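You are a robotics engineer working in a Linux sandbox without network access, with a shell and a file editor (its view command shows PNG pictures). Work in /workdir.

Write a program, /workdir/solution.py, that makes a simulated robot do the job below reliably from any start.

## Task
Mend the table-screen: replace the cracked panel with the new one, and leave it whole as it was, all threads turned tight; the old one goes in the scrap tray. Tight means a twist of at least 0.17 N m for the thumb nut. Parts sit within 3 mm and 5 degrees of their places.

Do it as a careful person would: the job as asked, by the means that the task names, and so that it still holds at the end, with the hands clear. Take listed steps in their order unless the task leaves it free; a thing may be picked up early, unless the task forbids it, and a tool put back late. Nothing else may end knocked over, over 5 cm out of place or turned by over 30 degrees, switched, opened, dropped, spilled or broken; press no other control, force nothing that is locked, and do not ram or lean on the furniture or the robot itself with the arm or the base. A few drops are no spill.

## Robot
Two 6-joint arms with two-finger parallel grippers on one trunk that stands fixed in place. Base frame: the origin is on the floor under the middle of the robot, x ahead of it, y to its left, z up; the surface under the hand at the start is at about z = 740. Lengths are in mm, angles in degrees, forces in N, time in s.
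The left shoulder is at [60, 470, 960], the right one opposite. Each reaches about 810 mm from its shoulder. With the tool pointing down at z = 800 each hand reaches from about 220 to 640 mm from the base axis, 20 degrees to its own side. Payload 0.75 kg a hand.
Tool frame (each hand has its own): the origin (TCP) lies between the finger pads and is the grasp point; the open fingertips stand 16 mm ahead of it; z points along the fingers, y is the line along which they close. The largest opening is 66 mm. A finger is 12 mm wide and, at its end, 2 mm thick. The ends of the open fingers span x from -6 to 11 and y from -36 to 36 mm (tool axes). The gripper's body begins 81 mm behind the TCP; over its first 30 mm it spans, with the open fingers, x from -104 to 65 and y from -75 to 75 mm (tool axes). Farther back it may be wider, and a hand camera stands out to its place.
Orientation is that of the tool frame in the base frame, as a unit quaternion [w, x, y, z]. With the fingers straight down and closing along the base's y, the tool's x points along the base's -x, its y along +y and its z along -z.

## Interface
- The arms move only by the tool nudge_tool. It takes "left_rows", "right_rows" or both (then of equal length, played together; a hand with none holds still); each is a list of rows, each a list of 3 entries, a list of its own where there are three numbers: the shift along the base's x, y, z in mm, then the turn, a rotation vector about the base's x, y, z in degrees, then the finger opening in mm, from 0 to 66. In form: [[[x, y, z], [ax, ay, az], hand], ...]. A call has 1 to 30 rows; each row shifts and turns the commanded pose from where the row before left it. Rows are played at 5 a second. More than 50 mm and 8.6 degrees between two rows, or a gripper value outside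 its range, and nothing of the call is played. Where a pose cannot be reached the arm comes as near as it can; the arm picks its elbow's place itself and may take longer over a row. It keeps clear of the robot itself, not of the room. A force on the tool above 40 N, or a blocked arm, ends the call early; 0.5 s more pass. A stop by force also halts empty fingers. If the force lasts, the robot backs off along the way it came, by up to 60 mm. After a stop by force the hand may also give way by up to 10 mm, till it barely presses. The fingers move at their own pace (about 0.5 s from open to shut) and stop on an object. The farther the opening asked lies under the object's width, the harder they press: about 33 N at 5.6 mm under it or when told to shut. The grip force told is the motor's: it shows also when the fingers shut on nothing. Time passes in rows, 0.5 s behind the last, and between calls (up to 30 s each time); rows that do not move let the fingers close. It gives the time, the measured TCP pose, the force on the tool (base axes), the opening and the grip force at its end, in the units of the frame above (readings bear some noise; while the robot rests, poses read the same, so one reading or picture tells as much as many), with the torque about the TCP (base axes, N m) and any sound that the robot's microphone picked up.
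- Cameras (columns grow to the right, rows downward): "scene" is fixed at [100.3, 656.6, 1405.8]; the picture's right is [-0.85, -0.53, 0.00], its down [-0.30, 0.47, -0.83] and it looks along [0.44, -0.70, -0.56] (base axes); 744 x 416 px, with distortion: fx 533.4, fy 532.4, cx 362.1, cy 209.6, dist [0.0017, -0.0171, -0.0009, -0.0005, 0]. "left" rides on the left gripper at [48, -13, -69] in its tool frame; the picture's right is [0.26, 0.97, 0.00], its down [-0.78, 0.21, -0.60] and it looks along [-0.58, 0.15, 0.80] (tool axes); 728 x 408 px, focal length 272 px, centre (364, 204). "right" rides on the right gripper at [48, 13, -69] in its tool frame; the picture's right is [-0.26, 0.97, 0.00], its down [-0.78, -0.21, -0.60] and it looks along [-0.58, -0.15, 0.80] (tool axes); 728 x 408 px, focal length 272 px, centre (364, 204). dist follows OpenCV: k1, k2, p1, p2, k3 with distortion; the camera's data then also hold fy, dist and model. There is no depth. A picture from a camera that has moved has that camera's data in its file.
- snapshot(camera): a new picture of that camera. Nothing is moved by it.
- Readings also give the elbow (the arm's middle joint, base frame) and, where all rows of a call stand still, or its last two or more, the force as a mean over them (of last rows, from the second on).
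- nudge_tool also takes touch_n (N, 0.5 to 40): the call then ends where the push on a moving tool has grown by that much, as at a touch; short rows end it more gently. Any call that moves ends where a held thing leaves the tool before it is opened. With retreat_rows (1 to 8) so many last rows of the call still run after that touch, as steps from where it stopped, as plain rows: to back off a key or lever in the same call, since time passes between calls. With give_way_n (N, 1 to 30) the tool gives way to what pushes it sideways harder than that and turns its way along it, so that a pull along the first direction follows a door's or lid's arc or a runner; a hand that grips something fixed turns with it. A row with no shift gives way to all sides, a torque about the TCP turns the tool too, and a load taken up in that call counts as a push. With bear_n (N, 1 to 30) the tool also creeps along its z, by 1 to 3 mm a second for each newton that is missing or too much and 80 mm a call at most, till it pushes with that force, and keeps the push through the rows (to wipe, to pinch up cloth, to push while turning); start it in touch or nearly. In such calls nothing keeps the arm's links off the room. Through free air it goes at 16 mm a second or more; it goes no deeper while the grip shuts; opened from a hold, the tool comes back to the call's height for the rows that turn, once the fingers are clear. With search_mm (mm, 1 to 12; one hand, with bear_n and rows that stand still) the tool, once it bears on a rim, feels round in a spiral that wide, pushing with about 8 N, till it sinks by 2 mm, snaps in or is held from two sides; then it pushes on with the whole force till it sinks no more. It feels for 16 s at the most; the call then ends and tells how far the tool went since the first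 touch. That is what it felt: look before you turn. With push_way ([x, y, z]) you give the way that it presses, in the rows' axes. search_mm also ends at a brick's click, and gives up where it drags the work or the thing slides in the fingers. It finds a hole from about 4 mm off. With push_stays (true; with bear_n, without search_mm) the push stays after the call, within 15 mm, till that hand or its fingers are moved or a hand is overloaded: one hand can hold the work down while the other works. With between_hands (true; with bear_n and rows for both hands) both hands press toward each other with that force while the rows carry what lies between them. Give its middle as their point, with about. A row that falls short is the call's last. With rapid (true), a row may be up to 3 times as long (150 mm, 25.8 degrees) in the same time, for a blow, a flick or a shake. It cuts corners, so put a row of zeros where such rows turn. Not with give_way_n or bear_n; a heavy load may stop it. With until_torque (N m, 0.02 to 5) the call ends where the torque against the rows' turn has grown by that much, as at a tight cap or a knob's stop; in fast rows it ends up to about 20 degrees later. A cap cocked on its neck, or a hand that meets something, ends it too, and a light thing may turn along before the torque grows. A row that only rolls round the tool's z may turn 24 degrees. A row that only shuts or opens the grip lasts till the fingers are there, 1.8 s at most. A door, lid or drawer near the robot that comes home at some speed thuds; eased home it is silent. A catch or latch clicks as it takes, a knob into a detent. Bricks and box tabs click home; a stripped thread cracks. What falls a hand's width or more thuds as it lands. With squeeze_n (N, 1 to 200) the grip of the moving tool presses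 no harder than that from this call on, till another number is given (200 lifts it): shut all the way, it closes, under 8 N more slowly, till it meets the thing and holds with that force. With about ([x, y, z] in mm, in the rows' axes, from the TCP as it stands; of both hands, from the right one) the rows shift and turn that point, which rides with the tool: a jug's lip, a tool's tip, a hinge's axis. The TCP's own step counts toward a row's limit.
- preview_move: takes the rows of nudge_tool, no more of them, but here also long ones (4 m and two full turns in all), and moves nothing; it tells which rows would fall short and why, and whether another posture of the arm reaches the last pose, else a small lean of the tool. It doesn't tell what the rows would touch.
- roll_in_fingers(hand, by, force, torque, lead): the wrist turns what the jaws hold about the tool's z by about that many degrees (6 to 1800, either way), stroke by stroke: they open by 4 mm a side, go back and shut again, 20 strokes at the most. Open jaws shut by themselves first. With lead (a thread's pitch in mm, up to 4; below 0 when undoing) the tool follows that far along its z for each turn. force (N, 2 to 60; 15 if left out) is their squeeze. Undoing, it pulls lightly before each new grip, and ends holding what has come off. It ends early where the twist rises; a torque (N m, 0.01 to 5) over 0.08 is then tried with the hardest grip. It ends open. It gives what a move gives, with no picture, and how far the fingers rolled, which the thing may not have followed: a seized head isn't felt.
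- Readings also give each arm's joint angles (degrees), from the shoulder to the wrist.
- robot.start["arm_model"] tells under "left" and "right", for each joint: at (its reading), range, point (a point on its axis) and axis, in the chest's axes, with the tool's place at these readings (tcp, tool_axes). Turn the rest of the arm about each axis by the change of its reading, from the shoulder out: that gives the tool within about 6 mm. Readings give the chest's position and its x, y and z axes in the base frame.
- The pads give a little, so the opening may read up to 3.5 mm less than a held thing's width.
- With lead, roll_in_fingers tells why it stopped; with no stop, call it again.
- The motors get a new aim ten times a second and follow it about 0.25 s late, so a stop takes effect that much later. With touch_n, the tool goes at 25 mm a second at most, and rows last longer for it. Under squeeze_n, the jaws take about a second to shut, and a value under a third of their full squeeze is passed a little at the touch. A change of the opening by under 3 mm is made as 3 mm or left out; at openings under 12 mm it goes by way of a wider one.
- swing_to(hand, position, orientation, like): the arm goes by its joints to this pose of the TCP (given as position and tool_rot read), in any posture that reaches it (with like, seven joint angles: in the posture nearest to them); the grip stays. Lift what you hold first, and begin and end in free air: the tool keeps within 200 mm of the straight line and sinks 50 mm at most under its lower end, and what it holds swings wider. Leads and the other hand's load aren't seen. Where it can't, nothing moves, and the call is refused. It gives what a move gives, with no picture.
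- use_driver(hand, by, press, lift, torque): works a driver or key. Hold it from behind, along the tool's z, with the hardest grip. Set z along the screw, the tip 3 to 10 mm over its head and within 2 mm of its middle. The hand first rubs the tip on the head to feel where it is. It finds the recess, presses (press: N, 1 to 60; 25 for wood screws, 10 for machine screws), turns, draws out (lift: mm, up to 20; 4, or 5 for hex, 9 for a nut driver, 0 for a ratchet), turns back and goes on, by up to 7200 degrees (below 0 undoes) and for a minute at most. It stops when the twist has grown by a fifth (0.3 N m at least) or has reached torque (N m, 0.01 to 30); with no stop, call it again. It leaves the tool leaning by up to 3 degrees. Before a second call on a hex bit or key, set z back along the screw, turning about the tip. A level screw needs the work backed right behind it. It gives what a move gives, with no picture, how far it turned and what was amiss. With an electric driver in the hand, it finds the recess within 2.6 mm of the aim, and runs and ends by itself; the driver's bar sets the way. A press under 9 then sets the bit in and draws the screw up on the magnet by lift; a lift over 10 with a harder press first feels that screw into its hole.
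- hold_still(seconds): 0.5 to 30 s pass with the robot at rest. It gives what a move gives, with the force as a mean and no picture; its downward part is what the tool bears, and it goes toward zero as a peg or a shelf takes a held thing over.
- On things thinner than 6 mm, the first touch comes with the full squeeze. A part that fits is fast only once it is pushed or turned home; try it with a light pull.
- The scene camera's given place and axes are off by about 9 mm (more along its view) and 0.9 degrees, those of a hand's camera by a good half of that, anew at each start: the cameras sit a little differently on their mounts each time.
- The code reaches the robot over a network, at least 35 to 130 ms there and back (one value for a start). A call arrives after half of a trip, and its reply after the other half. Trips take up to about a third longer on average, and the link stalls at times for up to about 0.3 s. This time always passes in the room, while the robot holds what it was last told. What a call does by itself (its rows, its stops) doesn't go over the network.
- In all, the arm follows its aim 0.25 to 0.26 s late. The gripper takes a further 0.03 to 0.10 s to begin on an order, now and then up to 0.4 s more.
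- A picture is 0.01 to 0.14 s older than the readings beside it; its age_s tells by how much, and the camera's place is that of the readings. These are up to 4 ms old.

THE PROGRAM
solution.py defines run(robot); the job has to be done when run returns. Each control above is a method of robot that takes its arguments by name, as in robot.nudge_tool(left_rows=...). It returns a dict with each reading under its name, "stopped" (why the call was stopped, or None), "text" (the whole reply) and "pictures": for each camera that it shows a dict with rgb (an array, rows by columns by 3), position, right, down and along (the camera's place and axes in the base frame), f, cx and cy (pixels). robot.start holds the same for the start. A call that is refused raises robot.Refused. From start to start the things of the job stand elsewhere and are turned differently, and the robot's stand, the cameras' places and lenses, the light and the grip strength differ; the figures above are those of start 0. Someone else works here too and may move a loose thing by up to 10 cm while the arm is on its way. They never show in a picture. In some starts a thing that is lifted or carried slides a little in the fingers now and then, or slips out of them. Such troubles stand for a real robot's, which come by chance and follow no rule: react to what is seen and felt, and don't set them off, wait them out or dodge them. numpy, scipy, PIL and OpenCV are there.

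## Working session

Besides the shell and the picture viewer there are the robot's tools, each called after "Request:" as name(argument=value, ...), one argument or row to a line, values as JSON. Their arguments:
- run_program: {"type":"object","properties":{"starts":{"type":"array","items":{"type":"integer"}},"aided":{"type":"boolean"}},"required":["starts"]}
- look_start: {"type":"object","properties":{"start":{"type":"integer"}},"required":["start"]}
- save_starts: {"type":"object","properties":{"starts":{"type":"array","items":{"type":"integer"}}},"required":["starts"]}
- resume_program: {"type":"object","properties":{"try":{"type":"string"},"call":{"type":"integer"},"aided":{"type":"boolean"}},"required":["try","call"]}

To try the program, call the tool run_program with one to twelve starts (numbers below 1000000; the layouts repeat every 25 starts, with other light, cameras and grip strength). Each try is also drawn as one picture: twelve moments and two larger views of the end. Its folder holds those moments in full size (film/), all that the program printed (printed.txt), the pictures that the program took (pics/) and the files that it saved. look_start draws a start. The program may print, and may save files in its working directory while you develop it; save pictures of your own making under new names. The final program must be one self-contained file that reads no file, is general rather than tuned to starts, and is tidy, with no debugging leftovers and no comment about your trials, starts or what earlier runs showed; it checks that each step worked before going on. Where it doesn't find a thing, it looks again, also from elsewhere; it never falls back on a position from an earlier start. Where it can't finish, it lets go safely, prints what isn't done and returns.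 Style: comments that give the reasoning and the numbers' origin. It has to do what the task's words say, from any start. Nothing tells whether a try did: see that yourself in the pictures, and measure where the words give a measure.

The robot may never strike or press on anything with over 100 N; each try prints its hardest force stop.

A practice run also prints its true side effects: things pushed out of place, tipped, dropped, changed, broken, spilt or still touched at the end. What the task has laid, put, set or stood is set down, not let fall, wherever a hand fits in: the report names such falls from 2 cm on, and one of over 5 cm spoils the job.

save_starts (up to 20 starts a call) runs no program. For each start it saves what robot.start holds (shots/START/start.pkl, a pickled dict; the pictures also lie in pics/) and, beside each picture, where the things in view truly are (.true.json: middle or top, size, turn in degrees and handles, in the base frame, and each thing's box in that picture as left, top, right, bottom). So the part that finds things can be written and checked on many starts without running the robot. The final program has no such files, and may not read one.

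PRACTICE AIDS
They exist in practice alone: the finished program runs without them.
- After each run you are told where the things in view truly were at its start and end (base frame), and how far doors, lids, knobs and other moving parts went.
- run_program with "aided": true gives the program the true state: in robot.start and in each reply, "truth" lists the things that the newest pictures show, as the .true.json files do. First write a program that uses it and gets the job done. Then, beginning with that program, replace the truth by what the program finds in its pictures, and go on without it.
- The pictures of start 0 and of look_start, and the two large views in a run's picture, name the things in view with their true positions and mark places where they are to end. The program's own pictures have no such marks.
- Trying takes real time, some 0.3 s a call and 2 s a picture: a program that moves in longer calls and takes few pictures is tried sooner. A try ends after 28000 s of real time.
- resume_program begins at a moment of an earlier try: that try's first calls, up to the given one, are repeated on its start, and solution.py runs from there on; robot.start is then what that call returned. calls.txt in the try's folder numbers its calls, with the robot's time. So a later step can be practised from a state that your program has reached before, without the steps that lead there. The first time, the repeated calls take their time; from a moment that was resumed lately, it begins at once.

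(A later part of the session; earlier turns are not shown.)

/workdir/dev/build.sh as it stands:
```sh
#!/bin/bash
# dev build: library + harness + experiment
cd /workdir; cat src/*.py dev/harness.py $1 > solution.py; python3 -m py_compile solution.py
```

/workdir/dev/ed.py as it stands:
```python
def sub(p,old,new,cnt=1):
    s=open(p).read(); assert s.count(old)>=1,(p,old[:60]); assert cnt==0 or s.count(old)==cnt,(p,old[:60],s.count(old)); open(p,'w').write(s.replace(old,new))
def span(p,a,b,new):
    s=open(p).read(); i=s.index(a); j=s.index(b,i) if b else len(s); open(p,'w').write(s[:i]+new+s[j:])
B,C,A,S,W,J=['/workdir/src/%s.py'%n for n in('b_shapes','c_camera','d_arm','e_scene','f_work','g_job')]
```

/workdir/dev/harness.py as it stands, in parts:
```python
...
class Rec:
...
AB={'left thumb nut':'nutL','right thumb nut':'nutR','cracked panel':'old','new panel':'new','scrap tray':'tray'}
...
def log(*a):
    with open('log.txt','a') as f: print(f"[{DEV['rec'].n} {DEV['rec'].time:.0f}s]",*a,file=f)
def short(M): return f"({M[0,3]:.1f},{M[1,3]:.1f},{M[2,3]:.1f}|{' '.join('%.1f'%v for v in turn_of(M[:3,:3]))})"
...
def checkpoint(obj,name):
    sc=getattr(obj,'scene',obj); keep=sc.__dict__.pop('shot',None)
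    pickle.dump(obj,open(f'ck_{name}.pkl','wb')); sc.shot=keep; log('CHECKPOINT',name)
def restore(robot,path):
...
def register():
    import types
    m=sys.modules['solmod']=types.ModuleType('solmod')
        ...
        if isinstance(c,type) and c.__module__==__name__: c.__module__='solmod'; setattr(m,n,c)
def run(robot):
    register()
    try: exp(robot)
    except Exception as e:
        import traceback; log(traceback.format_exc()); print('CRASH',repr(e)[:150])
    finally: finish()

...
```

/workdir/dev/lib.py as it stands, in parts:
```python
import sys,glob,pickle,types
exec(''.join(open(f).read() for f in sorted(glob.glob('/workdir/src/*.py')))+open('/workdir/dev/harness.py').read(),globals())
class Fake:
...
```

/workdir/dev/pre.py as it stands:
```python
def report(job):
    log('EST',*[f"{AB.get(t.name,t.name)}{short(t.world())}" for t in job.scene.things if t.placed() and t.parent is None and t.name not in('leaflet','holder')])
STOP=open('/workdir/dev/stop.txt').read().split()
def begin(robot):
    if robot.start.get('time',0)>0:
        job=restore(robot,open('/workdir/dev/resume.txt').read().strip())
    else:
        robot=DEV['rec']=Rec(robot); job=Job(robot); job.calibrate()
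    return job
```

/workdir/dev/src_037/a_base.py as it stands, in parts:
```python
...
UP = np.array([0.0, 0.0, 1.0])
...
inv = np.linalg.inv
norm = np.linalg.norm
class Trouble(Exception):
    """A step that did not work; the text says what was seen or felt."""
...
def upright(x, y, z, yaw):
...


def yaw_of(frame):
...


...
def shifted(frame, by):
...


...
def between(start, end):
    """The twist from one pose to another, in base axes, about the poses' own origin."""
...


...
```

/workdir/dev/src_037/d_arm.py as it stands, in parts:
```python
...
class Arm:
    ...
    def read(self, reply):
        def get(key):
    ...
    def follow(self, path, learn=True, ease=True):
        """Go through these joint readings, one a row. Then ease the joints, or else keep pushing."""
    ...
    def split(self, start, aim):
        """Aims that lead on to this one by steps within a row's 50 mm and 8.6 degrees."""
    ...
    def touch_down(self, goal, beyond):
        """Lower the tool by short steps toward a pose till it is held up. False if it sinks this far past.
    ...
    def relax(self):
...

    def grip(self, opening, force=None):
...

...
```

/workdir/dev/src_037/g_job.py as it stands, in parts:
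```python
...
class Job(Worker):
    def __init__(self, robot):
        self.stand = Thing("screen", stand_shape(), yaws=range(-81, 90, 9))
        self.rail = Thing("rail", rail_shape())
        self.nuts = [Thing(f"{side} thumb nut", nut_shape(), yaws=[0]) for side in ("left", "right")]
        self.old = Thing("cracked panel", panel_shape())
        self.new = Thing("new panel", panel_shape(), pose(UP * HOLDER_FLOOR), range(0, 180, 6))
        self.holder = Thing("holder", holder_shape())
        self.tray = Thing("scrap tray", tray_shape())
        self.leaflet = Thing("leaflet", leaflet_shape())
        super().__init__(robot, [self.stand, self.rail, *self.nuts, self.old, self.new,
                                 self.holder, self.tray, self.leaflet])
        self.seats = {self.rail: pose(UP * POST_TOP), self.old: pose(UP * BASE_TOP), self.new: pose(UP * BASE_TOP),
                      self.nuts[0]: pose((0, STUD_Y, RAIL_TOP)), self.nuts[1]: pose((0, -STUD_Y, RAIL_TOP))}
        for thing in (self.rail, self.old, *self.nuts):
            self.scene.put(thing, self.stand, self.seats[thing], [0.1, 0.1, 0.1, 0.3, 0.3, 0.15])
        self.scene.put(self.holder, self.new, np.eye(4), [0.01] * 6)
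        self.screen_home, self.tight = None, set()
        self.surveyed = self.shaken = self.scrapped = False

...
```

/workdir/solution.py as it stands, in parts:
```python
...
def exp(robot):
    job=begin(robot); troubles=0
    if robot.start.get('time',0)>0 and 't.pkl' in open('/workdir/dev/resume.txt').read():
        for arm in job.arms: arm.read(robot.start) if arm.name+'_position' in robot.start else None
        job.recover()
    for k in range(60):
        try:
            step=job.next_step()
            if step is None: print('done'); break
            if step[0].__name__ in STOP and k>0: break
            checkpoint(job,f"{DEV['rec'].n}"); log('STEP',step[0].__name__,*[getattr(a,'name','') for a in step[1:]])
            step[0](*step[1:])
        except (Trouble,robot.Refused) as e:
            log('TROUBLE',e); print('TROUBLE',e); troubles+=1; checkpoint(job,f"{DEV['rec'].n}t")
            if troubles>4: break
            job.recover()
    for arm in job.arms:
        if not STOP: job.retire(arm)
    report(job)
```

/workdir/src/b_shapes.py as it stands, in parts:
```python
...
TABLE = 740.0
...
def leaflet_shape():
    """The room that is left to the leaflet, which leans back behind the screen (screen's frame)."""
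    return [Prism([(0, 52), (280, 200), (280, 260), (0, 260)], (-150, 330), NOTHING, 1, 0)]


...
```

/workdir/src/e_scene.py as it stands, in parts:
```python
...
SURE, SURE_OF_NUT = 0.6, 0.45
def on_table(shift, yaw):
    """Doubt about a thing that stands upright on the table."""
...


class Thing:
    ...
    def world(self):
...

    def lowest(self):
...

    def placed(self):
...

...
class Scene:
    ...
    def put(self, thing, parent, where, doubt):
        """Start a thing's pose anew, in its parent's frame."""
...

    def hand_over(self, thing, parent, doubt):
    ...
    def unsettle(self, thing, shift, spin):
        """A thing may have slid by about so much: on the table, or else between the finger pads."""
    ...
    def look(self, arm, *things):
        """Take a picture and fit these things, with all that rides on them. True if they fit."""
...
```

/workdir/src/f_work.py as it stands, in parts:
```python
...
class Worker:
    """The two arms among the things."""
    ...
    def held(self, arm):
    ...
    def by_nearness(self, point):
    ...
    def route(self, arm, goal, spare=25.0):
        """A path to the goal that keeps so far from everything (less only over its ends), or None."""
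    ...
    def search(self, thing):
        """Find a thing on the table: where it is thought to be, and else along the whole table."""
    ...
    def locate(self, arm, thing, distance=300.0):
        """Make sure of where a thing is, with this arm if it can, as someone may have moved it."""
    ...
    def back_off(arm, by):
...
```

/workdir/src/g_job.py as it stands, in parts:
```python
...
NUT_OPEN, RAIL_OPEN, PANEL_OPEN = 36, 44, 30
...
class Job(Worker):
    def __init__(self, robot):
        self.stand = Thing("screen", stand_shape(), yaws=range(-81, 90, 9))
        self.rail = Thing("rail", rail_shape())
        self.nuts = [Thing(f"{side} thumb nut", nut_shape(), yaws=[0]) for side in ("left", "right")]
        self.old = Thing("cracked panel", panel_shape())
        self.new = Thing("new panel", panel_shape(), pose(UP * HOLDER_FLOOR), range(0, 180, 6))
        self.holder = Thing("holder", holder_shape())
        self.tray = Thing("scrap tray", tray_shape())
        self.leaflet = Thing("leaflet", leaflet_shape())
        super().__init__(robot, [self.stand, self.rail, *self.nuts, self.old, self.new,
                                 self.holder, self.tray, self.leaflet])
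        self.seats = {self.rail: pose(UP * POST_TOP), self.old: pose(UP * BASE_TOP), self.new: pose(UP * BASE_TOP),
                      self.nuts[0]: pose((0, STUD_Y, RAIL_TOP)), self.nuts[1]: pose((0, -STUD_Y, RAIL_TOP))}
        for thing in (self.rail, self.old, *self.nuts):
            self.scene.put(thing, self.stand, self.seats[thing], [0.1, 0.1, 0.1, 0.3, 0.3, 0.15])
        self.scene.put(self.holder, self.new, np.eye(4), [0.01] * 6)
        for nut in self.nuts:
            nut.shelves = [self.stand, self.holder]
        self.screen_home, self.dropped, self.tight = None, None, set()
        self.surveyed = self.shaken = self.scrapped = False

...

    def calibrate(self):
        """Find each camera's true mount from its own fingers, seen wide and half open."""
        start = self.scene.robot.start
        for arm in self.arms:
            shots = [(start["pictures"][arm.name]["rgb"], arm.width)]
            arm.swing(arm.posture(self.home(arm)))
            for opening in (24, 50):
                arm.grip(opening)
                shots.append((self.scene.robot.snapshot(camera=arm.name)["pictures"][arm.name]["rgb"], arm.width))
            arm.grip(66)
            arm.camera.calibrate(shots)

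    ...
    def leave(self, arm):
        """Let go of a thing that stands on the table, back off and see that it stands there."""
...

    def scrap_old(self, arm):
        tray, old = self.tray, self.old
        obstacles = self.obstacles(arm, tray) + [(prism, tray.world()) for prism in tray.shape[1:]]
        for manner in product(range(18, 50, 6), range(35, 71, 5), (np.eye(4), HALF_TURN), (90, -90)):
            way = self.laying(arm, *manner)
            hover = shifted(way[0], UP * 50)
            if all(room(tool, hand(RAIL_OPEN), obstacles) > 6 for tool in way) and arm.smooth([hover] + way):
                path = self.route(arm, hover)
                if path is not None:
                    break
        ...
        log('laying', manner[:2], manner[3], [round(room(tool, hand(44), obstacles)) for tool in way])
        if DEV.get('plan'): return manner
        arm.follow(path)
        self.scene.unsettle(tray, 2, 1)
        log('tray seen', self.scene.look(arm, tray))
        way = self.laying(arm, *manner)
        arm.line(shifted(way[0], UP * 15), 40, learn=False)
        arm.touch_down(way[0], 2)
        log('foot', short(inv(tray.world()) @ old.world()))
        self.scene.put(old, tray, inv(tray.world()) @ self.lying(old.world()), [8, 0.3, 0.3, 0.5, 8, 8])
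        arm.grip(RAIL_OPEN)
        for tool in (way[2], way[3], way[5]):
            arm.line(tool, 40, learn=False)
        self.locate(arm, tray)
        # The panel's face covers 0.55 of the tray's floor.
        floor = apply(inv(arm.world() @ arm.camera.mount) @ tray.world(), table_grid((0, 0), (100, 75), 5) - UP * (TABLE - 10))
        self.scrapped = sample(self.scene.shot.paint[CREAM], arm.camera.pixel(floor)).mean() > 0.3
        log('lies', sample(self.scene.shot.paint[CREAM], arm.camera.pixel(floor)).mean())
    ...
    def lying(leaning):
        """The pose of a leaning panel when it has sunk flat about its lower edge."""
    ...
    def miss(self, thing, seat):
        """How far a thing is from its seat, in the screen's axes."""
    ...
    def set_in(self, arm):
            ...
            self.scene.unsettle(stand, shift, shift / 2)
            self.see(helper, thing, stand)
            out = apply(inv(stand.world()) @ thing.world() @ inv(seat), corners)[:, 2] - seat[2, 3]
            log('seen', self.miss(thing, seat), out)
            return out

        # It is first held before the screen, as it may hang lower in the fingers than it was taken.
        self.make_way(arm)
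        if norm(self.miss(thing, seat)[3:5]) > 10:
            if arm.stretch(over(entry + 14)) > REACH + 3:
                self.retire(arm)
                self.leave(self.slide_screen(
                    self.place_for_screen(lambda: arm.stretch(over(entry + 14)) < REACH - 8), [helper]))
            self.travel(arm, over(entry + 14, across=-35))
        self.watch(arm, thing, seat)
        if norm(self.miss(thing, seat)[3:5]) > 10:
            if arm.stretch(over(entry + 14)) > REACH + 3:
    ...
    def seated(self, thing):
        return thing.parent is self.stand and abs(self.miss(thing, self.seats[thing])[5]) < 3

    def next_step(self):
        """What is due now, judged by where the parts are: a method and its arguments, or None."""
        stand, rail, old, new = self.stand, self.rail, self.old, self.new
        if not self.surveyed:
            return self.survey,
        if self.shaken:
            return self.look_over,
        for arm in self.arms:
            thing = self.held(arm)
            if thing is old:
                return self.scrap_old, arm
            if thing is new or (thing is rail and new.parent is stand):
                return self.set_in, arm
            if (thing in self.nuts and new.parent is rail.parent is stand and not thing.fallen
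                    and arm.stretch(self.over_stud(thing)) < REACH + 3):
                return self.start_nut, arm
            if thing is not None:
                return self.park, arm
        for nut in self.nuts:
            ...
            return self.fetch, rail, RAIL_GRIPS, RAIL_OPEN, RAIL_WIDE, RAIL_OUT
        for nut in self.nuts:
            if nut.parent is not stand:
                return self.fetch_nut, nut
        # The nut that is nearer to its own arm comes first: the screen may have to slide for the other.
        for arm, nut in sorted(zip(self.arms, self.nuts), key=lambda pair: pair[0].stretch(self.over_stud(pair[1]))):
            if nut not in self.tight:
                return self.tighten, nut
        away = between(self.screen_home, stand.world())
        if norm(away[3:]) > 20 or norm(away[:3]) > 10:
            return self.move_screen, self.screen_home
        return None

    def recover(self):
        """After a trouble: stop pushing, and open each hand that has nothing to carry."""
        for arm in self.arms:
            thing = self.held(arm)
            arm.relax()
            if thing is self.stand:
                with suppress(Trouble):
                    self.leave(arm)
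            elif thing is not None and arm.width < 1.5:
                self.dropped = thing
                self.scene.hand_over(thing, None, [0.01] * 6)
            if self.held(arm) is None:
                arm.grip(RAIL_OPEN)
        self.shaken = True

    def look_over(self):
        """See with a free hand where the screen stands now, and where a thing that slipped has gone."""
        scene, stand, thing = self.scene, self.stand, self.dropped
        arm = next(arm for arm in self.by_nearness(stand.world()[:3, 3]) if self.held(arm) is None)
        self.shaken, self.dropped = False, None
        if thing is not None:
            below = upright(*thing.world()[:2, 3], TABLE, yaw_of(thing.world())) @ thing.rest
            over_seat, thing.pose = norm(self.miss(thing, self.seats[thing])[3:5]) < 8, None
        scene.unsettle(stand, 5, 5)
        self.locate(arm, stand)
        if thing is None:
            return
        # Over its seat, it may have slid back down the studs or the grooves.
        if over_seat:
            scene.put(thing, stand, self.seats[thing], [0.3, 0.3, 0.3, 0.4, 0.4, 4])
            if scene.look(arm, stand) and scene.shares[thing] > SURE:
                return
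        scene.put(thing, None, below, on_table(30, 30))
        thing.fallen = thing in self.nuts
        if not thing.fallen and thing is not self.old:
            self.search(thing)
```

```bash
cd /workdir; d=$(ls -d runs/* | tail -1); grep -v CHECKP $d/log.txt | cut -c1-300 | head -70
```

```text
[109 297s] STEP park left
[109 297s] park at (300.0,-2.2,754.6|76.6 76.6 -64.3)
[114 323s] touch at (301.6,-4.1,756.3|76.3 76.2 -64.2)
[117 327s] STEP fetch_nut left thumb nut
[119 334s]   fit l FAIL 0.36 nutL:0.36/22 s0.6 nutL(301.6,-4.1,740.0|0.0 0.0 88.7)
[124 348s]   fit r 0.77 nutL:0.77/15 s0.3 nutL(305.7,-6.2,755.0|1.2 -180.0 -0.0)
[127 357s]   lies [0.68 0.7  0.36 0.5  0.66 0.61 0.62 0.64 0.58 0.64 0.47 0.55 0.73 0.67 0.86 0.94 0.97 0.91 0.68 0.54 0.55 0.75 0.73 0.73 0.75 0.71 0.7  0.72 0.77 0.78 0.79 0.59 0.61 0.53 0.63 0.53 0.67 0.65] [0.27 0.15]
[127 357s]   fit r 0.98 nutL:0.98/22 s0.4 nutL(299.9,-1.0,752.2|67.8 70.2 -67.8)
[127 357s] lie 16 [0.86 0.91 0.94 0.97] [14 17 15 16] [([300.0, -5.0, 752.0], -179.0, 90), ([444.0, -91.0, 899.0], -89.0, 0)]
[130 374s]   lies [0.62 0.61 0.43 0.51 0.57 0.5  0.9  0.9  0.59 0.37 0.44 0.45 0.56 0.6  0.96 0.99 0.99 0.96 0.41 0.39 0.4  0.35 0.42 0.51 0.43 0.45 0.44 0.44 0.41 0.56 0.58 0.66 0.66 0.68 0.66 0.73 0.6  0.57] [0.02 0.04]
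[130 374s]   fit r 1.00 nutL:1.00/30 s0.7 nutL(300.5,-1.5,752.0|69.4 69.2 -69.4)
[130 374s] lie 16 [1.82 1.87 1.93 1.97] [14 17 15 16] [([300.0, -5.0, 752.0], -179.0, 90), ([444.0, -91.0, 899.0], -89.0, 0)]
[132 389s]   lies [0.34 0.37 0.39 0.33 0.28 0.44 0.4  0.34 0.35 0.32 0.14 0.33 0.24 0.33 0.39 0.99 0.99 0.9  0.33 0.33 0.38 0.35 0.26 0.26 0.28 0.39 0.33 0.36 0.27 0.36 0.29 0.25 0.4  0.33 0.33 0.33 0.38 0.38] [0.23 0.39]
[132 389s]   fit r 1.00 nutL:1.00/24 s0.6 nutL(300.3,-1.7,752.0|69.5 69.1 -69.6)
[132 389s] lie 16 [2.21 2.77 2.93 2.96] [14 17 15 16] [([300.0, -5.0, 752.0], -179.0, 90), ([444.0, -91.0, 899.0], -89.0, 0)]
[132 389s] grip right 44 (300.2,-16.2,763.0|-103.7 104.4 37.7) off 49.979269276860336
[136 408s]   fit r 1.00 nutL:1.00/34 s0.5 nutL(300.9,-1.3,752.0|69.7 69.0 -69.7)
[138 411s]   fit r 0.87 nutL:0.87/37 s0.2 nutL(300.9,-1.7,752.0|69.7 69.0 -69.7)
[142 418s] STEP park right
[142 418s] park at (300.0,8.3,741.4|-7.8 -7.8 -89.8)
[149 445s] touch at (301.4,11.0,742.1|-7.3 -7.3 -90.0)
[153 449s]   fit r 0.90 nutL:0.90/34 s1.1 nutL(301.6,11.5,740.1|-0.0 -0.0 -90.2)
[153 449s] EST screen(441.0,-8.8,740.4|0.1 -0.0 0.7) nutL(301.6,11.5,740.1|-0.0 -0.0 -90.2) new(375.9,171.2,747.9|0.0 -0.0 60.1) tray(464.3,-242.6,739.9|-0.0 -0.0 7.5)
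```

```bash
cd /workdir; cat > /tmp/ed1.py <<'EOF'
exec(open('/workdir/dev/ed.py').read())
sub(B,"[(0, 52), (280, 200), (280, 260), (0, 260)]","[(0, 60), (280, 208), (280, 260), (0, 260)]")
sub(J,"self.screen_home, self.dropped, self.tight = None, None, set()","self.screen_home, self.tight = None, set()")
sub(J,'''        if not self.surveyed:
            return self.survey,
        if self.shaken:
            return self.look_over,
''','''        if self.shaken:
            return self.recover,
        if not self.surveyed:
            return self.survey,
''')
sub(J,"return self.scrap_old, arm","return self.lay_in_tray, arm")
sub(J,"def scrap_old(self, arm):\n        tray, old = self.tray, self.old","def lay_in_tray(self, arm):\n        tray, panel = self.tray, self.held(arm)")
sub(J,"short(inv(tray.world()) @ old.world())","short(inv(tray.world()) @ panel.world())")
sub(J,"self.scene.put(old, tray, inv(tray.world()) @ self.lying(old.world())","self.scene.put(panel, tray, inv(tray.world()) @ self.lying(panel.world())")
sub(J,'''        away = between(self.screen_home, stand.world())
        if norm(away[3:]) > 20 or norm(away[:3]) > 10:
            return self.move_screen, self.screen_home
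        return None
''','''        return None if self.at_home() else (self.move_screen, self.screen_home)
''')
sub(J,'''    def next_step(self):''','''    def over_seat(self, thing):
        return norm(self.miss(thing, self.seats[thing])[3:5]) < 10

    def at_home(self):
        """The screen has to end within 50 mm and 30 degrees of its place; this keeps well inside."""
        away = between(self.screen_home, self.stand.world())
        return norm(away[3:]) < 20 and norm(away[:3]) < 10

    def next_step(self):''')
sub(J,"if norm(self.miss(thing, seat)[3:5]) > 10:","if not self.over_seat(thing):",2)
span(J,'''    def recover(self):''',None,'''    def recover(self):
        """After a trouble: stop pushing, open the empty hands, and see how things stand now."""
        scene, stand, slipped = self.scene, self.stand, None
        self.shaken = False
        for arm in self.arms:
            thing = self.held(arm)
            arm.relax()
            if thing is stand:
                with suppress(Trouble):
                    self.leave(arm)
            elif thing is not None and arm.width < 1.5:
                slipped, over_seat = thing, self.over_seat(thing)
                below = upright(*thing.world()[:2, 3], TABLE, yaw_of(thing.world())) @ thing.rest
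                scene.put(thing, None, None if thing is self.old else below, on_table(30, 30))
                thing.fallen = thing in self.nuts
            if self.held(arm) is None:
                arm.grip(RAIL_OPEN)
        if not self.surveyed:
            return
        arm = next(arm for arm in self.by_nearness(stand.world()[:3, 3]) if self.held(arm) is None)
        scene.unsettle(stand, 5, 5)
        self.locate(arm, stand)
        if slipped is not None and over_seat:
            # It may have slid back down its studs or grooves.
            elsewhere = slipped.pose
            scene.put(slipped, stand, self.seats[slipped], [0.3, 0.3, 0.3, 0.4, 0.4, 4])
            if scene.look(arm, stand) and scene.shares[slipped] > SURE:
                slipped.fallen = False
                return
            scene.put(slipped, None, elsewhere, on_table(30, 30))
        if slipped is self.rail:
            self.search(slipped)

    # -- the end --

    def let_go(self, arm):
        """Put away what the hand still holds, or at least lower it onto whatever is under it."""
        thing = self.held(arm)
        if thing not in (None, self.stand) and not self.over_seat(thing):
            with suppress(Trouble):
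                (self.lay_in_tray if thing in (self.old, self.new) else self.park)(arm)
        if self.held(arm) is not None:
            with suppress(Trouble):
                arm.touch_down(shifted(arm.world(), UP * (TABLE - thing.lowest())), 5)
            arm.grip(RAIL_OPEN)
            self.scene.hand_over(thing, None, on_table(3, 3))
            self.back_off(arm, 50)

    def undone(self):
        checks = {"the cracked panel isn't in the scrap tray": self.old.parent is self.tray and self.scrapped,
                  "the new panel isn't in the screen": self.seated(self.new),
                  "the rail isn't on the screen": self.seated(self.rail),
                  "the screen isn't at its place": not self.surveyed or self.at_home()}
        checks.update({f"the {nut.name} isn't tightened": nut in self.tight for nut in self.nuts})
        return [text for text, done in checks.items() if not done]


def run(robot):
    job = Job(robot)
    job.calibrate()
    # The job has some 22 steps. Each trouble costs two more, and each regrasp of a fallen nut too.
    troubles = 0
    for _ in range(70):
        try:
            step = job.next_step()
            if step is None:
                break
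            begin_step(job, step)  # DEV
            step[0](*step[1:])
        except (Trouble, robot.Refused) as trouble:
            print(f"Trouble: {trouble}")
            note_trouble(job, trouble)  # DEV
            job.shaken, troubles = True, troubles + 1
            if troubles == 12:
                break
    for finish, arm in product((job.let_go, job.retire), job.arms):
        with suppress(Trouble, robot.Refused):
            finish(arm)
    print("Not done: " + "; ".join(job.undone()) if job.undone() else "The screen is mended.")
''')
sub(J,'''        return thing.parent is self.stand and abs(''','''        return thing.parent is self.stand and thing.placed() and abs(''')
sub('/workdir/dev/harness.py','''def run(robot):
    register()''','''real_run=run
def run(robot):
    register()''')
EOF
python3 /tmp/ed1.py
cat > dev/e7.py <<'EOF'
def report(job):
    log('EST',*[f"{AB.get(t.name,t.name)}{short(t.world())}" for t in job.scene.things if t.placed() and t.parent is None and t.name not in('leaflet','holder')])
STOP=open('/workdir/dev/stop.txt').read().split()
DROPS=eval(open('/workdir/dev/drops.txt').read() or '{}')
class Stop(BaseException): pass
def begin_step(job,step):
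    DEV['steps']=DEV.get('steps',0)+1; DEV['job']=job
    if step[0].__name__ in STOP and DEV['steps']>1: raise Stop
    checkpoint(job,f"{DEV['rec'].n}"); log('STEP',step[0].__name__,*[getattr(a,'name','') for a in step[1:]])
def note_trouble(job,e):
    log('TROUBLE',e); DEV['troubles']=DEV.get('troubles',0)+1; job.shaken=True; checkpoint(job,f"{DEV['rec'].n}t")
    if DEV['troubles']>(6 if DROPS else 4) and not os.path.exists('/workdir/dev/nolimit'): raise Stop
_travel=Worker.travel
def travel_dropping(self,arm,goal):
    thing=self.held(arm)
    if thing is not None:
        count=self.__dict__.setdefault('carries',{}); key=AB.get(thing.name,thing.name)+('+' if self.new.parent is self.stand else '-'); count[key]=count.get(key,0)+1
        if key in DROPS and count[key]==1:
            path=self.route(arm,goal) or self.route(arm,goal,8)
            part=DROPS[key] if DROPS[key] is not None else np.random.default_rng().uniform(0.1,0.8)
            arm.follow(path[:max(1,int(part*len(path)))]); log('TEST DROP',key,part,short(thing.world()))
            w=arm.width; arm.grip(min(66,w+12)); arm.grip(0); raise Trouble('test drop')
    _travel(self,arm,goal)
Worker.travel=travel_dropping
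def exp(robot):
    global Job
    if robot.start.get('time',0)>0:
        job=restore(robot,open('/workdir/dev/resume.txt').read().strip()); job.calibrate=lambda:job.__dict__.pop('calibrate')
        real=Job
        def once(r):
            global Job
            Job=real; return job
        Job=once
    else: DEV['rec']=Rec(robot)
    try: real_run(DEV['rec'])
    except Stop: print('stopped')
    report(DEV['job'])
EOF
: > dev/stop.txt; echo "{'nutL-':None,'nutR+':None}" > dev/drops.txt; dev/build.sh dev/e7.py
```

```text
(no output)
```

Request:
run_program(
  starts=[19,20,21,22],
  aided=true,
)

```text
start 19: the program ran to its end; ended at 609 s after 197 calls; force stops 0; side effects: screen stand was pushed out of place; picture: runs/042_start19/film.png
truly, at the start (base frame, mm): new panel middle [384.0, 290.0, 807.0], turned -20.0 degrees; crest rail middle [440.0, 95.0, 894.0], turned -90.0 degrees; thumb nut middle [440.0, 183.0, 899.0], turned -90.0 degrees; thumb nut middle [440.0, 7.0, 899.0], turned -90.0 degrees; cracked panel middle [440.0, 95.0, 819.0], turned -90.0 degrees; scrap tray top [440.0, -129.0, 744.0], turned -89.0 degrees; scrap tray middle [440.0, -129.0, 755.0], turned -89.0 degrees; table screen stand middle [440.0, 95.0, 822.0], turned -90.0 degrees; slotted holder middle [384.0, 290.0, 755.0], turned -20.0 degrees; table screen leaflet middle [638.0, 199.0, 873.0], turned -91.0 degrees
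truly, at the end (base frame, mm): new panel middle [384.0, 290.0, 807.0], turned -20.0 degrees; crest rail middle [301.0, 46.0, 894.0], turned -23.0 degrees; thumb nut middle [382.0, 12.0, 900.0], turned -121.0 degrees; cracked panel middle [301.0, 47.0, 819.0], turned -23.0 degrees; scrap tray top [440.0, -129.0, 744.0], turned -89.0 degrees; table screen stand middle [301.0, 47.0, 822.0], turned -23.0 degrees; slotted holder middle [384.0, 290.0, 755.0], turned -20.0 degrees; scrap tray middle [440.0, -129.0, 755.0], turned -89.0 degrees
Trouble: test drop
Trouble: the screen isn't seen where it should be
Trouble: there is no place where the arms reach all of the screen
Trouble: there is no place where the arms reach all of the screen
Trouble: there is no place where the arms reach all of the screen
Trouble: there is no place where the arms reach all of the screen
Trouble: there is no place where the arms reach all of the screen
stopped

start 20: the program ran to its end; ended at 2173 s after 926 calls; force stops 0; side effects: none; picture: runs/042_start20/film.png
truly, at the start (base frame, mm): new panel middle [429.0, 172.0, 807.0], turned 15.0 degrees; crest rail middle [440.0, -5.0, 894.0], turned -90.0 degrees; thumb nut middle [440.0, 83.0, 899.0], turned -90.0 degrees; thumb nut middle [440.0, -93.0, 899.0], turned -90.0 degrees; cracked panel middle [440.0, -5.0, 819.0], turned -90.0 degrees; scrap tray top [437.0, -230.0, 744.0], turned -88.0 degrees; slotted holder middle [429.0, 172.0, 755.0], turned 15.0 degrees; table screen stand middle [440.0, -5.0, 822.0], turned -90.0 degrees; scrap tray middle [437.0, -230.0, 755.0], turned -88.0 degrees; table screen leaflet middle [634.0, 106.0, 873.0], turned -93.0 degrees
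truly, at the end (base frame, mm): new panel middle [440.0, -4.0, 819.0], turned -89.0 degrees; crest rail middle [439.0, -3.0, 894.0], turned 92.0 degrees; thumb nut middle [354.0, 35.0, 747.0], turned -114.0 degrees; thumb nut middle [330.0, -93.0, 747.0], turned 42.0 degrees; cracked panel middle [440.0, -207.0, 747.0], turned -178.0 degrees; scrap tray top [437.0, -230.0, 744.0], turned -88.0 degrees; red t-shirt middle [383.0, 500.0, 770.0], its own corners (two of the hem, then the upper outer ends) [[306.0, 521.0, 742.0], [372.0, 471.0, 745.0], [371.0, 414.0, 741.0], [328.0, 589.0, 741.0]], the middle of its top edge [482.0, 475.0, 749.0], 18% lying open; scrap tray middle [437.0, -230.0, 755.0], turned -88.0 degrees; slotted holder middle [429.0, 172.0, 755.0], turned 15.0 degrees
Trouble: test drop
Not done: the left thumb nut isn't tightened; the right thumb nut isn't tightened

start 21: the program ran to its end; ended at 1285 s after 528 calls; force stops 0; side effects: screen nut1 on the floor; screen stand was pushed out of place; picture: runs/042_start21/film.png
truly, at the start (base frame, mm): new panel middle [448.0, 322.0, 807.0], turned -33.0 degrees; crest rail middle [490.0, 95.0, 894.0], turned -90.0 degrees; thumb nut middle [490.0, 183.0, 899.0], turned -90.0 degrees; thumb nut middle [490.0, 7.0, 899.0], turned -90.0 degrees; cracked panel middle [490.0, 95.0, 819.0], turned -90.0 degrees; scrap tray top [492.0, -119.0, 744.0], turned -91.0 degrees; table screen stand middle [490.0, 95.0, 822.0], turned -90.0 degrees; slotted holder middle [448.0, 322.0, 755.0], turned -33.0 degrees; scrap tray middle [492.0, -119.0, 755.0], turned -91.0 degrees
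truly, at the end (base frame, mm): new panel middle [388.0, 100.0, 819.0], turned -91.0 degrees; crest rail middle [388.0, 100.0, 894.0], turned -91.0 degrees; thumb nut middle [389.0, 189.0, 903.0], turned 175.0 degrees; cracked panel middle [498.0, -97.0, 747.0], turned 179.0 degrees; scrap tray top [492.0, -119.0, 744.0], turned -91.0 degrees; slotted holder middle [448.0, 322.0, 755.0], turned -33.0 degrees; table screen stand middle [388.0, 101.0, 822.0], turned -91.0 degrees
Trouble: test drop
Trouble: test drop
Trouble: the right thumb nut is nowhere to be seen
Trouble: the right thumb nut is nowhere to be seen
Trouble: the right thumb nut is nowhere to be seen
Trouble: the right thumb nut is nowhere to be seen
Trouble: the right thumb nut is nowhere to be seen
stopped

start 22: the program ran to its end; ended at 692 s after 210 calls; force stops 0; side effects: none; picture: runs/042_start22/film.png
truly, at the start (base frame, mm): new panel middle [372.0, 261.0, 807.0], turned -18.0 degrees; crest rail middle [440.0, 45.0, 894.0], turned -90.0 degrees; thumb nut middle [440.0, 133.0, 899.0], turned -90.0 degrees; thumb nut middle [440.0, -43.0, 899.0], turned -90.0 degrees; cracked panel middle [440.0, 45.0, 819.0], turned -90.0 degrees; scrap tray top [402.0, -182.0, 744.0], turned -92.0 degrees; scrap tray middle [402.0, -182.0, 755.0], turned -92.0 degrees; table screen stand middle [440.0, 45.0, 822.0], turned -90.0 degrees; slotted holder middle [372.0, 261.0, 755.0], turned -18.0 degrees; table screen leaflet middle [644.0, 154.0, 873.0], turned -96.0 degrees
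truly, at the end (base frame, mm): new panel middle [372.0, 261.0, 807.0], turned -18.0 degrees; crest rail middle [429.0, 34.0, 894.0], turned -90.0 degrees; thumb nut middle [257.0, 129.0, 747.0], turned -178.0 degrees; thumb nut middle [428.0, -54.0, 899.0], turned -90.0 degrees; cracked panel middle [429.0, 35.0, 819.0], turned -90.0 degrees; scrap tray top [402.0, -182.0, 744.0], turned -92.0 degrees; slotted holder middle [372.0, 261.0, 755.0], turned -18.0 degrees; table screen stand middle [429.0, 34.0, 822.0], turned -90.0 degrees; scrap tray middle [402.0, -182.0, 755.0], turned -92.0 degrees; table screen leaflet middle [644.0, 154.0, 873.0], turned -96.0 degrees; red t-shirt middle [383.0, 550.0, 770.0], its own corners (two of the hem, then the upper outer ends) [[306.0, 571.0, 742.0], [372.0, 521.0, 745.0], [371.0, 464.0, 741.0], [328.0, 639.0, 741.0]], the middle of its top edge [482.0, 525.0, 749.0], 18% lying open
Trouble: test drop
Trouble: the left arm fell short
Trouble: the left arm fell short
Trouble: the left arm fell short
Trouble: the left arm fell short
Trouble: the left arm fell short
Trouble: the left arm fell short
stopped
```

```bash
cd /workdir; f(){ grep -v CHECKP runs/042_start$1/log.txt | grep -v "  lies" | cut -c1-210; }; f 19 | grep -A42 "TEST DROP" | head -60; echo; f 22 | grep -A200 "TEST DROP" | grep -v "  fit"| head -40
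```

```text
[99 258s] TEST DROP nutL- 0.4564272778972134 (292.2,144.7,951.0|0.2 -0.1 94.2)
[101 260s] TROUBLE test drop
[101 260s] STEP recover
[107 269s]   fit l 0.99 screen:1.00/59 rail:0.99/51 old:0.97/25 s0.5 screen(382.9,105.1,740.2|-0.0 -0.0 -0.7)
[107 269s] STEP fetch_nut left thumb nut
[109 275s]   fit l 1.00 nutL:1.00/23 s0.3 nutL(292.5,145.2,740.0|-0.0 0.0 93.2)
[111 281s]   fit l 0.94 nutL:0.94/19 s0.1 nutL(289.1,140.1,745.6|-24.9 41.3 58.7)
[111 281s] lie 23 [0.94 0.95 0.97 0.97] [30  0 27 23] [([294.0, 143.0, 747.0], 47.0, 0), ([381.0, 13.0, 899.0], -92.0, 0)]
[113 301s]   fit l 1.00 nutL:1.00/19 s0.2 nutL(291.3,145.2,739.9|-0.0 0.0 -0.2)
[113 301s] lie 0 [1.88 1.88 1.91 1.95] [31 30 29  0] [([294.0, 143.0, 747.0], 47.0, 0), ([381.0, 13.0, 899.0], -92.0, 0)]
[115 317s]   fit l 0.94 nutL:0.94/24 s0.2 nutL(292.9,145.3,740.0|0.0 0.0 -0.3)
[115 317s] lie 0 [2.72 2.74 2.83 2.89] [28 30 29  0] [([294.0, 143.0, 747.0], 47.0, 0), ([381.0, 13.0, 899.0], -92.0, 0)]
[115 317s] grip left 44 (287.4,145.3,760.4|179.3 -0.0 15.7) off 10.001606418259351
[119 341s]   fit l 1.00 nutL:1.00/34 s0.6 nutL(292.5,144.7,739.9|-0.0 0.0 -0.3)
[121 344s]   fit l 0.91 nutL:0.91/35 s0.8 nutL(293.0,144.7,740.0|-0.0 0.0 0.6)
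[127 353s] STEP park left
[127 353s] park at (280.0,130.0,740.0|0.0 -0.0 90.0)
[135 383s] touch at (276.5,127.8,739.5|0.4 0.8 89.6)
[139 388s]   fit l 0.94 nutL:0.94/33 s0.7 nutL(274.9,128.4,740.0|0.0 -0.0 89.6)
[139 388s] STEP unscrew right thumb nut
[141 398s]   fit l 0.99 screen:1.00/57 rail:0.99/50 old:0.97/25 s0.7 screen(383.3,105.8,740.3|0.1 -0.0 -0.7)
[144 404s]   fit l 0.94 screen:0.98/53 rail:0.93/68 nutR:0.90/36 old:0.97/30 s1.3 screen(383.4,105.8,740.1|0.1 0.0 -0.6)
[151 417s]   fit l 0.97 screen:0.88/17 rail:1.00/12 nutR:0.97/38 old:1.00/22 s0.8 screen(383.6,105.3,740.2|0.1 0.1 -0.8)
[154 423s] stroke 0 151.91 (383.6,105.3,740.2|0.1 0.1 -0.8)
[159 432s]   fit l FAIL 0.44 screen:0.23/17 rail:0.18/11 nutR:0.84/38 old:0.00/20 s1.8 screen(383.6,105.3,740.2|0.1 0.1 -0.8)
[160 432s]   fit l FAIL 0.46 screen:0.23/17 rail:0.25/12 nutR:0.82/38 old:0.06/18 s1.3 screen(383.6,105.3,740.2|0.1 0.1 -0.8)
[160 432s] TROUBLE the screen isn't seen where it should be
[160 432s] STEP recover
[167 448s]   fit l FAIL 0.13 screen:0.22/60 rail:0.07/48 old:0.03/25 s1.1 screen(383.6,105.3,740.2|0.1 0.1 -0.8)
[173 466s]   fit l 0.98 screen:0.99/39 rail:0.99/49 nutR:0.92/11 old:0.97/20 s1.3 screen(302.2,49.2,740.1|0.0 -0.0 68.2)
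[173 466s] STEP draw_near
[173 466s] TROUBLE there is no place where the arms reach all of the screen
[173 466s] STEP recover
[179 503s]   fit l 0.97 screen:1.00/36 rail:0.95/57 nutR:1.00/12 old:0.94/21 s1.8 screen(300.8,48.3,739.9|0.0 -0.1 68.0)
[179 503s] STEP draw_near
[179 503s] TROUBLE there is no place where the arms reach all of the screen
[179 503s] STEP recover
[185 538s]   fit l 0.96 screen:0.99/36 rail:0.94/56 nutR:0.98/12 old:0.97/21 s1.0 screen(301.1,48.5,739.8|0.0 -0.1 68.0)
[185 538s] STEP draw_near
[185 538s] TROUBLE there is no place where the arms reach all of the screen
[185 538s] STEP recover
[191 574s]   fit l 0.96 screen:0.98/36 rail:0.94/56 nutR:1.00/12 old:0.97/21 s0.6 screen(301.3,48.5,739.7|0.0 -0.1 68.0)
[191 574s] STEP draw_near

[100 251s] TEST DROP nutL- 0.16529175364171853 (407.7,120.3,927.1|-0.2 -0.1 68.1)
[102 253s] TROUBLE test drop
[102 253s] STEP recover
[108 262s] STEP fetch_nut left thumb nut
[118 287s] lie 1 [0.89 0.91 0.92 0.93] [17 28 29  1] [([257.0, 129.0, 747.0], -178.0, 180), ([428.0, -54.0, 899.0], -90.0, 0)]
[120 307s] lie 1 [1.54 1.56 1.56 1.81] [27 29 26  1] [([257.0, 129.0, 747.0], -178.0, 180), ([428.0, -54.0, 899.0], -90.0, 0)]
[122 322s] lie 1 [2.22 2.22 2.24 2.6 ] [26 21 24  1] [([257.0, 129.0, 747.0], -178.0, 180), ([428.0, -54.0, 899.0], -90.0, 0)]
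[122 322s] grip left 44 (251.3,132.1,760.5|-0.0 140.0 -0.0) off 140.0054294865664
[125 341s] TROUBLE the left arm fell short
[125 341s] STEP recover
[131 348s] STEP fetch_nut left thumb nut
[135 361s] lie 1 [0.93 0.94 0.94 0.97] [21 22 25  1] [([257.0, 129.0, 747.0], -178.0, 180), ([428.0, -54.0, 899.0], -90.0, 0)]
[137 378s] lie 1 [1.48 1.52 1.61 1.77] [29 23 22  1] [([257.0, 129.0, 747.0], -178.0, 180), ([428.0, -54.0, 899.0], -90.0, 0)]
[139 393s] lie 1 [2.17 2.17 2.28 2.59] [23 25 22  1] [([257.0, 129.0, 747.0], -178.0, 180), ([428.0, -54.0, 899.0], -90.0, 0)]
[139 393s] grip left 44 (251.5,131.8,760.3|-0.0 140.0 -0.0) off 140.0048736279393
[142 411s] TROUBLE the left arm fell short
[142 411s] STEP recover
[148 418s] STEP fetch_nut left thumb nut
[152 433s] lie 1 [0.94 0.94 0.97 1.  ] [26 25 22  1] [([257.0, 129.0, 747.0], -178.0, 180), ([428.0, -54.0, 899.0], -90.0, 0)]
[154 450s] lie 1 [1.59 1.61 1.67 1.77] [21 26 25  1] [([257.0, 129.0, 747.0], -178.0, 180), ([428.0, -54.0, 899.0], -90.0, 0)]
[156 465s] lie 1 [2.3  2.3  2.33 2.65] [24 25 21  1] [([257.0, 129.0, 747.0], -178.0, 180), ([428.0, -54.0, 899.0], -90.0, 0)]
[156 465s] grip left 44 (252.3,131.8,760.0|-0.0 140.0 0.0) off 140.00872992447734
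[159 483s] TROUBLE the left arm fell short
[159 483s] STEP recover
[165 491s] STEP fetch_nut left thumb nut
[169 503s] lie 1 [0.88 0.9  0.91 0.92] [ 9 25 21  1] [([257.0, 129.0, 747.0], -178.0, 180), ([428.0, -54.0, 899.0], -90.0, 0)]
[171 519s] lie 1 [1.52 1.54 1.6  1.76] [29 26 21  1] [([257.0, 129.0, 747.0], -178.0, 180), ([428.0, -54.0, 899.0], -90.0, 0)]
[173 534s] lie 1 [2.16 2.18 2.29 2.56] [29 26 21  1] [([257.0, 129.0, 747.0], -178.0, 180), ([428.0, -54.0, 899.0], -90.0, 0)]
[173 534s] grip left 44 (251.9,131.9,759.9|0.0 140.0 0.0) off 140.00508037752638
[176 550s] TROUBLE the left arm fell short
[176 550s] STEP recover
[182 558s] STEP fetch_nut left thumb nut
[186 571s] lie 1 [0.95 0.96 0.98 1.  ] [29 25 21  1] [([257.0, 129.0, 747.0], -178.0, 180), ([428.0, -54.0, 899.0], -90.0, 0)]
[188 590s] lie 1 [1.66 1.67 1.74 1.88] [26 21 25  1] [([257.0, 129.0, 747.0], -178.0, 180), ([428.0, -54.0, 899.0], -90.0, 0)]
[190 605s] lie 1 [2.31 2.34 2.4  2.71] [23 21 25  1] [([257.0, 129.0, 747.0], -178.0, 180), ([428.0, -54.0, 899.0], -90.0, 0)]
[190 605s] grip left 44 (252.0,131.5,759.7|-0.0 140.0 0.0) off 140.00599268356686
[193 622s] TROUBLE the left arm fell short
[193 622s] STEP recover
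[199 630s] STEP fetch_nut left thumb nut
[203 643s] lie 29 [0.88 0.88 0.88 0.88] [ 1 25 28 29] [([257.0, 129.0, 747.0], -178.0, 180), ([428.0, -54.0, 899.0], -90.0, 0)]
```

```bash
cd /workdir; f(){ grep -v CHECKP runs/042_start$1/log.txt | grep -v "  lies" | cut -c1-170; }; f 20 | grep -A2000 "TEST DROP" | grep -v "  fit\|stroke\|seen" | awk 'NR<16 || (NR>32 && NR<56)'; echo;  f 21 | grep -A2000 "TEST DROP" | grep -v "  fit\|stroke\|seen" | head -60
```

```text
[101 255s] TEST DROP nutL- 0.5667858288492521 (364.0,59.8,941.7|-0.2 0.3 -82.7)
[103 257s] TROUBLE test drop
[103 257s] STEP recover
[109 266s] STEP fetch_nut left thumb nut
[113 275s] lie 0 [0.97 0.98 0.99 1.  ] [33 27 30  0] [([367.0, 57.0, 747.0], -130.0, 0), ([442.0, -89.0, 899.0], -88.0, 0)]
[115 292s] lie 0 [1.8  1.82 1.92 1.97] [27 31 30  0] [([367.0, 57.0, 747.0], -130.0, 0), ([442.0, -89.0, 899.0], -88.0, 0)]
[117 307s] lie 0 [2.71 2.74 2.83 2.97] [28 27 30  0] [([367.0, 57.0, 747.0], -130.0, 0), ([442.0, -89.0, 899.0], -88.0, 0)]
[117 307s] grip left 44 (357.6,60.7,759.3|177.3 -0.0 31.3) off 20.003339792725587
[126 341s] STEP park left
[126 341s] park at (350.0,40.0,740.0|0.0 -0.0 180.0)
[131 354s] touch at (350.7,38.9,739.9|0.4 -0.3 -179.9)
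[135 358s] STEP unscrew right thumb nut
[187 472s] STEP park right
[187 472s] park at (330.0,-90.0,740.0|0.0 0.0 180.0)
[192 488s] touch at (330.3,-89.7,740.8|0.3 -0.2 -179.8)
[334 842s] STEP park left
[334 842s] park at (350.0,40.0,740.0|-0.0 0.0 180.0)
[340 857s] touch at (351.4,38.2,739.8|0.2 -0.6 -179.7)
[344 861s] STEP fetch_nut left thumb nut
[347 871s] grip left 44 (345.3,38.0,760.4|179.3 -0.0 15.7) off 10.005613605382695
[359 896s] STEP park left
[359 896s] park at (350.0,40.0,740.0|0.0 -0.0 180.0)
[364 908s] touch at (351.9,38.8,739.9|-0.5 0.2 179.9)
[368 913s] STEP fetch_nut left thumb nut
[371 923s] grip left 44 (346.0,39.7,760.4|179.3 -0.0 15.7) off 10.006662845525875
[380 946s] STEP park left
[380 946s] park at (350.0,40.0,740.0|0.0 -0.0 180.0)
[386 960s] touch at (351.6,38.2,740.1|-0.7 0.7 180.0)
[390 964s] STEP fetch_nut left thumb nut
[393 975s] grip left 44 (345.5,38.5,760.5|179.3 -0.0 15.7) off 10.003943531522575
[403 999s] STEP park left
[403 999s] park at (350.0,40.0,740.0|0.0 -0.0 180.0)
[409 1013s] touch at (351.4,38.0,739.8|0.5 -0.9 -180.0)
[413 1017s] STEP fetch_nut left thumb nut
[416 1028s] grip left 44 (346.2,38.3,760.4|179.3 -0.0 15.7) off 10.005164557642516
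[426 1051s] STEP park left
[426 1051s] park at (350.0,40.0,740.0|0.0 -0.0 180.0)
[432 1065s] touch at (351.3,38.4,740.1|-0.5 0.8 180.0)

[101 281s] TEST DROP nutL- 0.2295235113390234 (372.0,216.5,927.8|0.7 0.3 57.8)
[103 283s] TROUBLE test drop
[103 283s] STEP recover
[109 291s] STEP fetch_nut left thumb nut
[118 315s] lie 0 [0.73 0.8  0.85 1.  ] [23 25 26  0] [([338.0, 346.0, 747.0], 86.0, 0), ([389.0, 16.0, 899.0], -92.0, 0)]
[121 338s] lie 0 [1.39 1.47 1.52 1.97] [26 31 30  0] [([338.0, 346.0, 747.0], 86.0, 0), ([389.0, 16.0, 899.0], -92.0, 0)]
[123 353s] lie 0 [2.31 2.33 2.43 2.97] [28 29 30  0] [([338.0, 346.0, 747.0], 86.0, 0), ([389.0, 16.0, 899.0], -92.0, 0)]
[123 353s] grip left 44 (325.2,343.1,759.1|-166.5 -44.6 -29.4) off 19.998507652035293
[131 385s] STEP park left
[131 385s] park at (360.0,430.0,740.0|-0.0 0.0 90.0)
[140 414s] touch at (361.0,430.1,738.5|-0.5 -0.1 90.0)
[144 418s] STEP unscrew right thumb nut
[198 531s] STEP park left
[198 531s] park at (310.0,280.0,740.0|-0.0 -0.0 -135.0)
[205 555s] touch at (310.3,279.5,738.7|0.3 -0.2 -135.1)
[209 559s] STEP lift_rail
[219 585s] STEP park left
[219 585s] park at (310.0,460.0,740.0|0.0 0.0 0.0)
[229 605s] touch at (310.9,459.8,738.0|0.0 -0.3 -0.0)
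[233 609s] STEP pull_old
[247 648s] STEP lay_in_tray right
[247 648s] laying (24, 70) 90 [23, 40, 18, 7, 18, 40]
[255 673s] foot (-1.8,-72.3,4.9|-15.8 16.1 88.8)
[262 692s] lies 0.55801815
[262 692s] STEP fetch new panel    
[271 718s] STEP set_in left
[297 784s] free [-0.01 -0.03 -0.    0.31 -0.07 -0.82]
[297 784s] STEP fetch rail    
[307 814s] STEP set_in left
[332 866s] free [-0.31  0.03  0.09  0.36 -0.2  -0.65]
[332 866s] STEP fetch_nut left thumb nut
[335 880s] grip left 44 (361.6,429.8,759.1|-0.0 -180.0 0.0) off 0.0
[344 895s] STEP start_nut left
[351 908s] hover [  0.35   0.17 125.78  -0.59   0.37  16.33]
[355 914s] settled [ -0.13  -0.2  125.53   0.26   0.41  17.12]
[356 917s] lowered [ -0.16   0.17 124.92   0.89  -0.51   5.48]
[376 957s] STEP fetch_nut right thumb nut
[378 964s] grip left 44 (311.2,279.1,758.9|46.6 -173.9 0.0) off 8.537736462515939e-07
[386 980s] STEP start_nut left
[387 985s] TEST DROP nutR+ 0.7010410493294249 (376.1,130.3,958.6|0.1 0.2 13.4)
[389 987s] TROUBLE test drop
[389 987s] STEP recover
[395 994s] STEP fetch_nut right thumb nut
[416 1043s] STEP recover
[423 1054s] STEP fetch_nut right thumb nut
[444 1102s] STEP recover
[451 1113s] STEP fetch_nut right thumb nut
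[472 1164s] STEP recover
[479 1174s] STEP fetch_nut right thumb nut
[500 1224s] STEP recover
[507 1235s] STEP fetch_nut right thumb nut
[528 1285s] EST screen(380.0,100.2,741.2|-0.1 0.2 -1.1) nutR(377.1,129.5,740.0|0.0 0.0 13.4) tray(487.4,-118.1,739.8|0.0 0.0 178.7)
```

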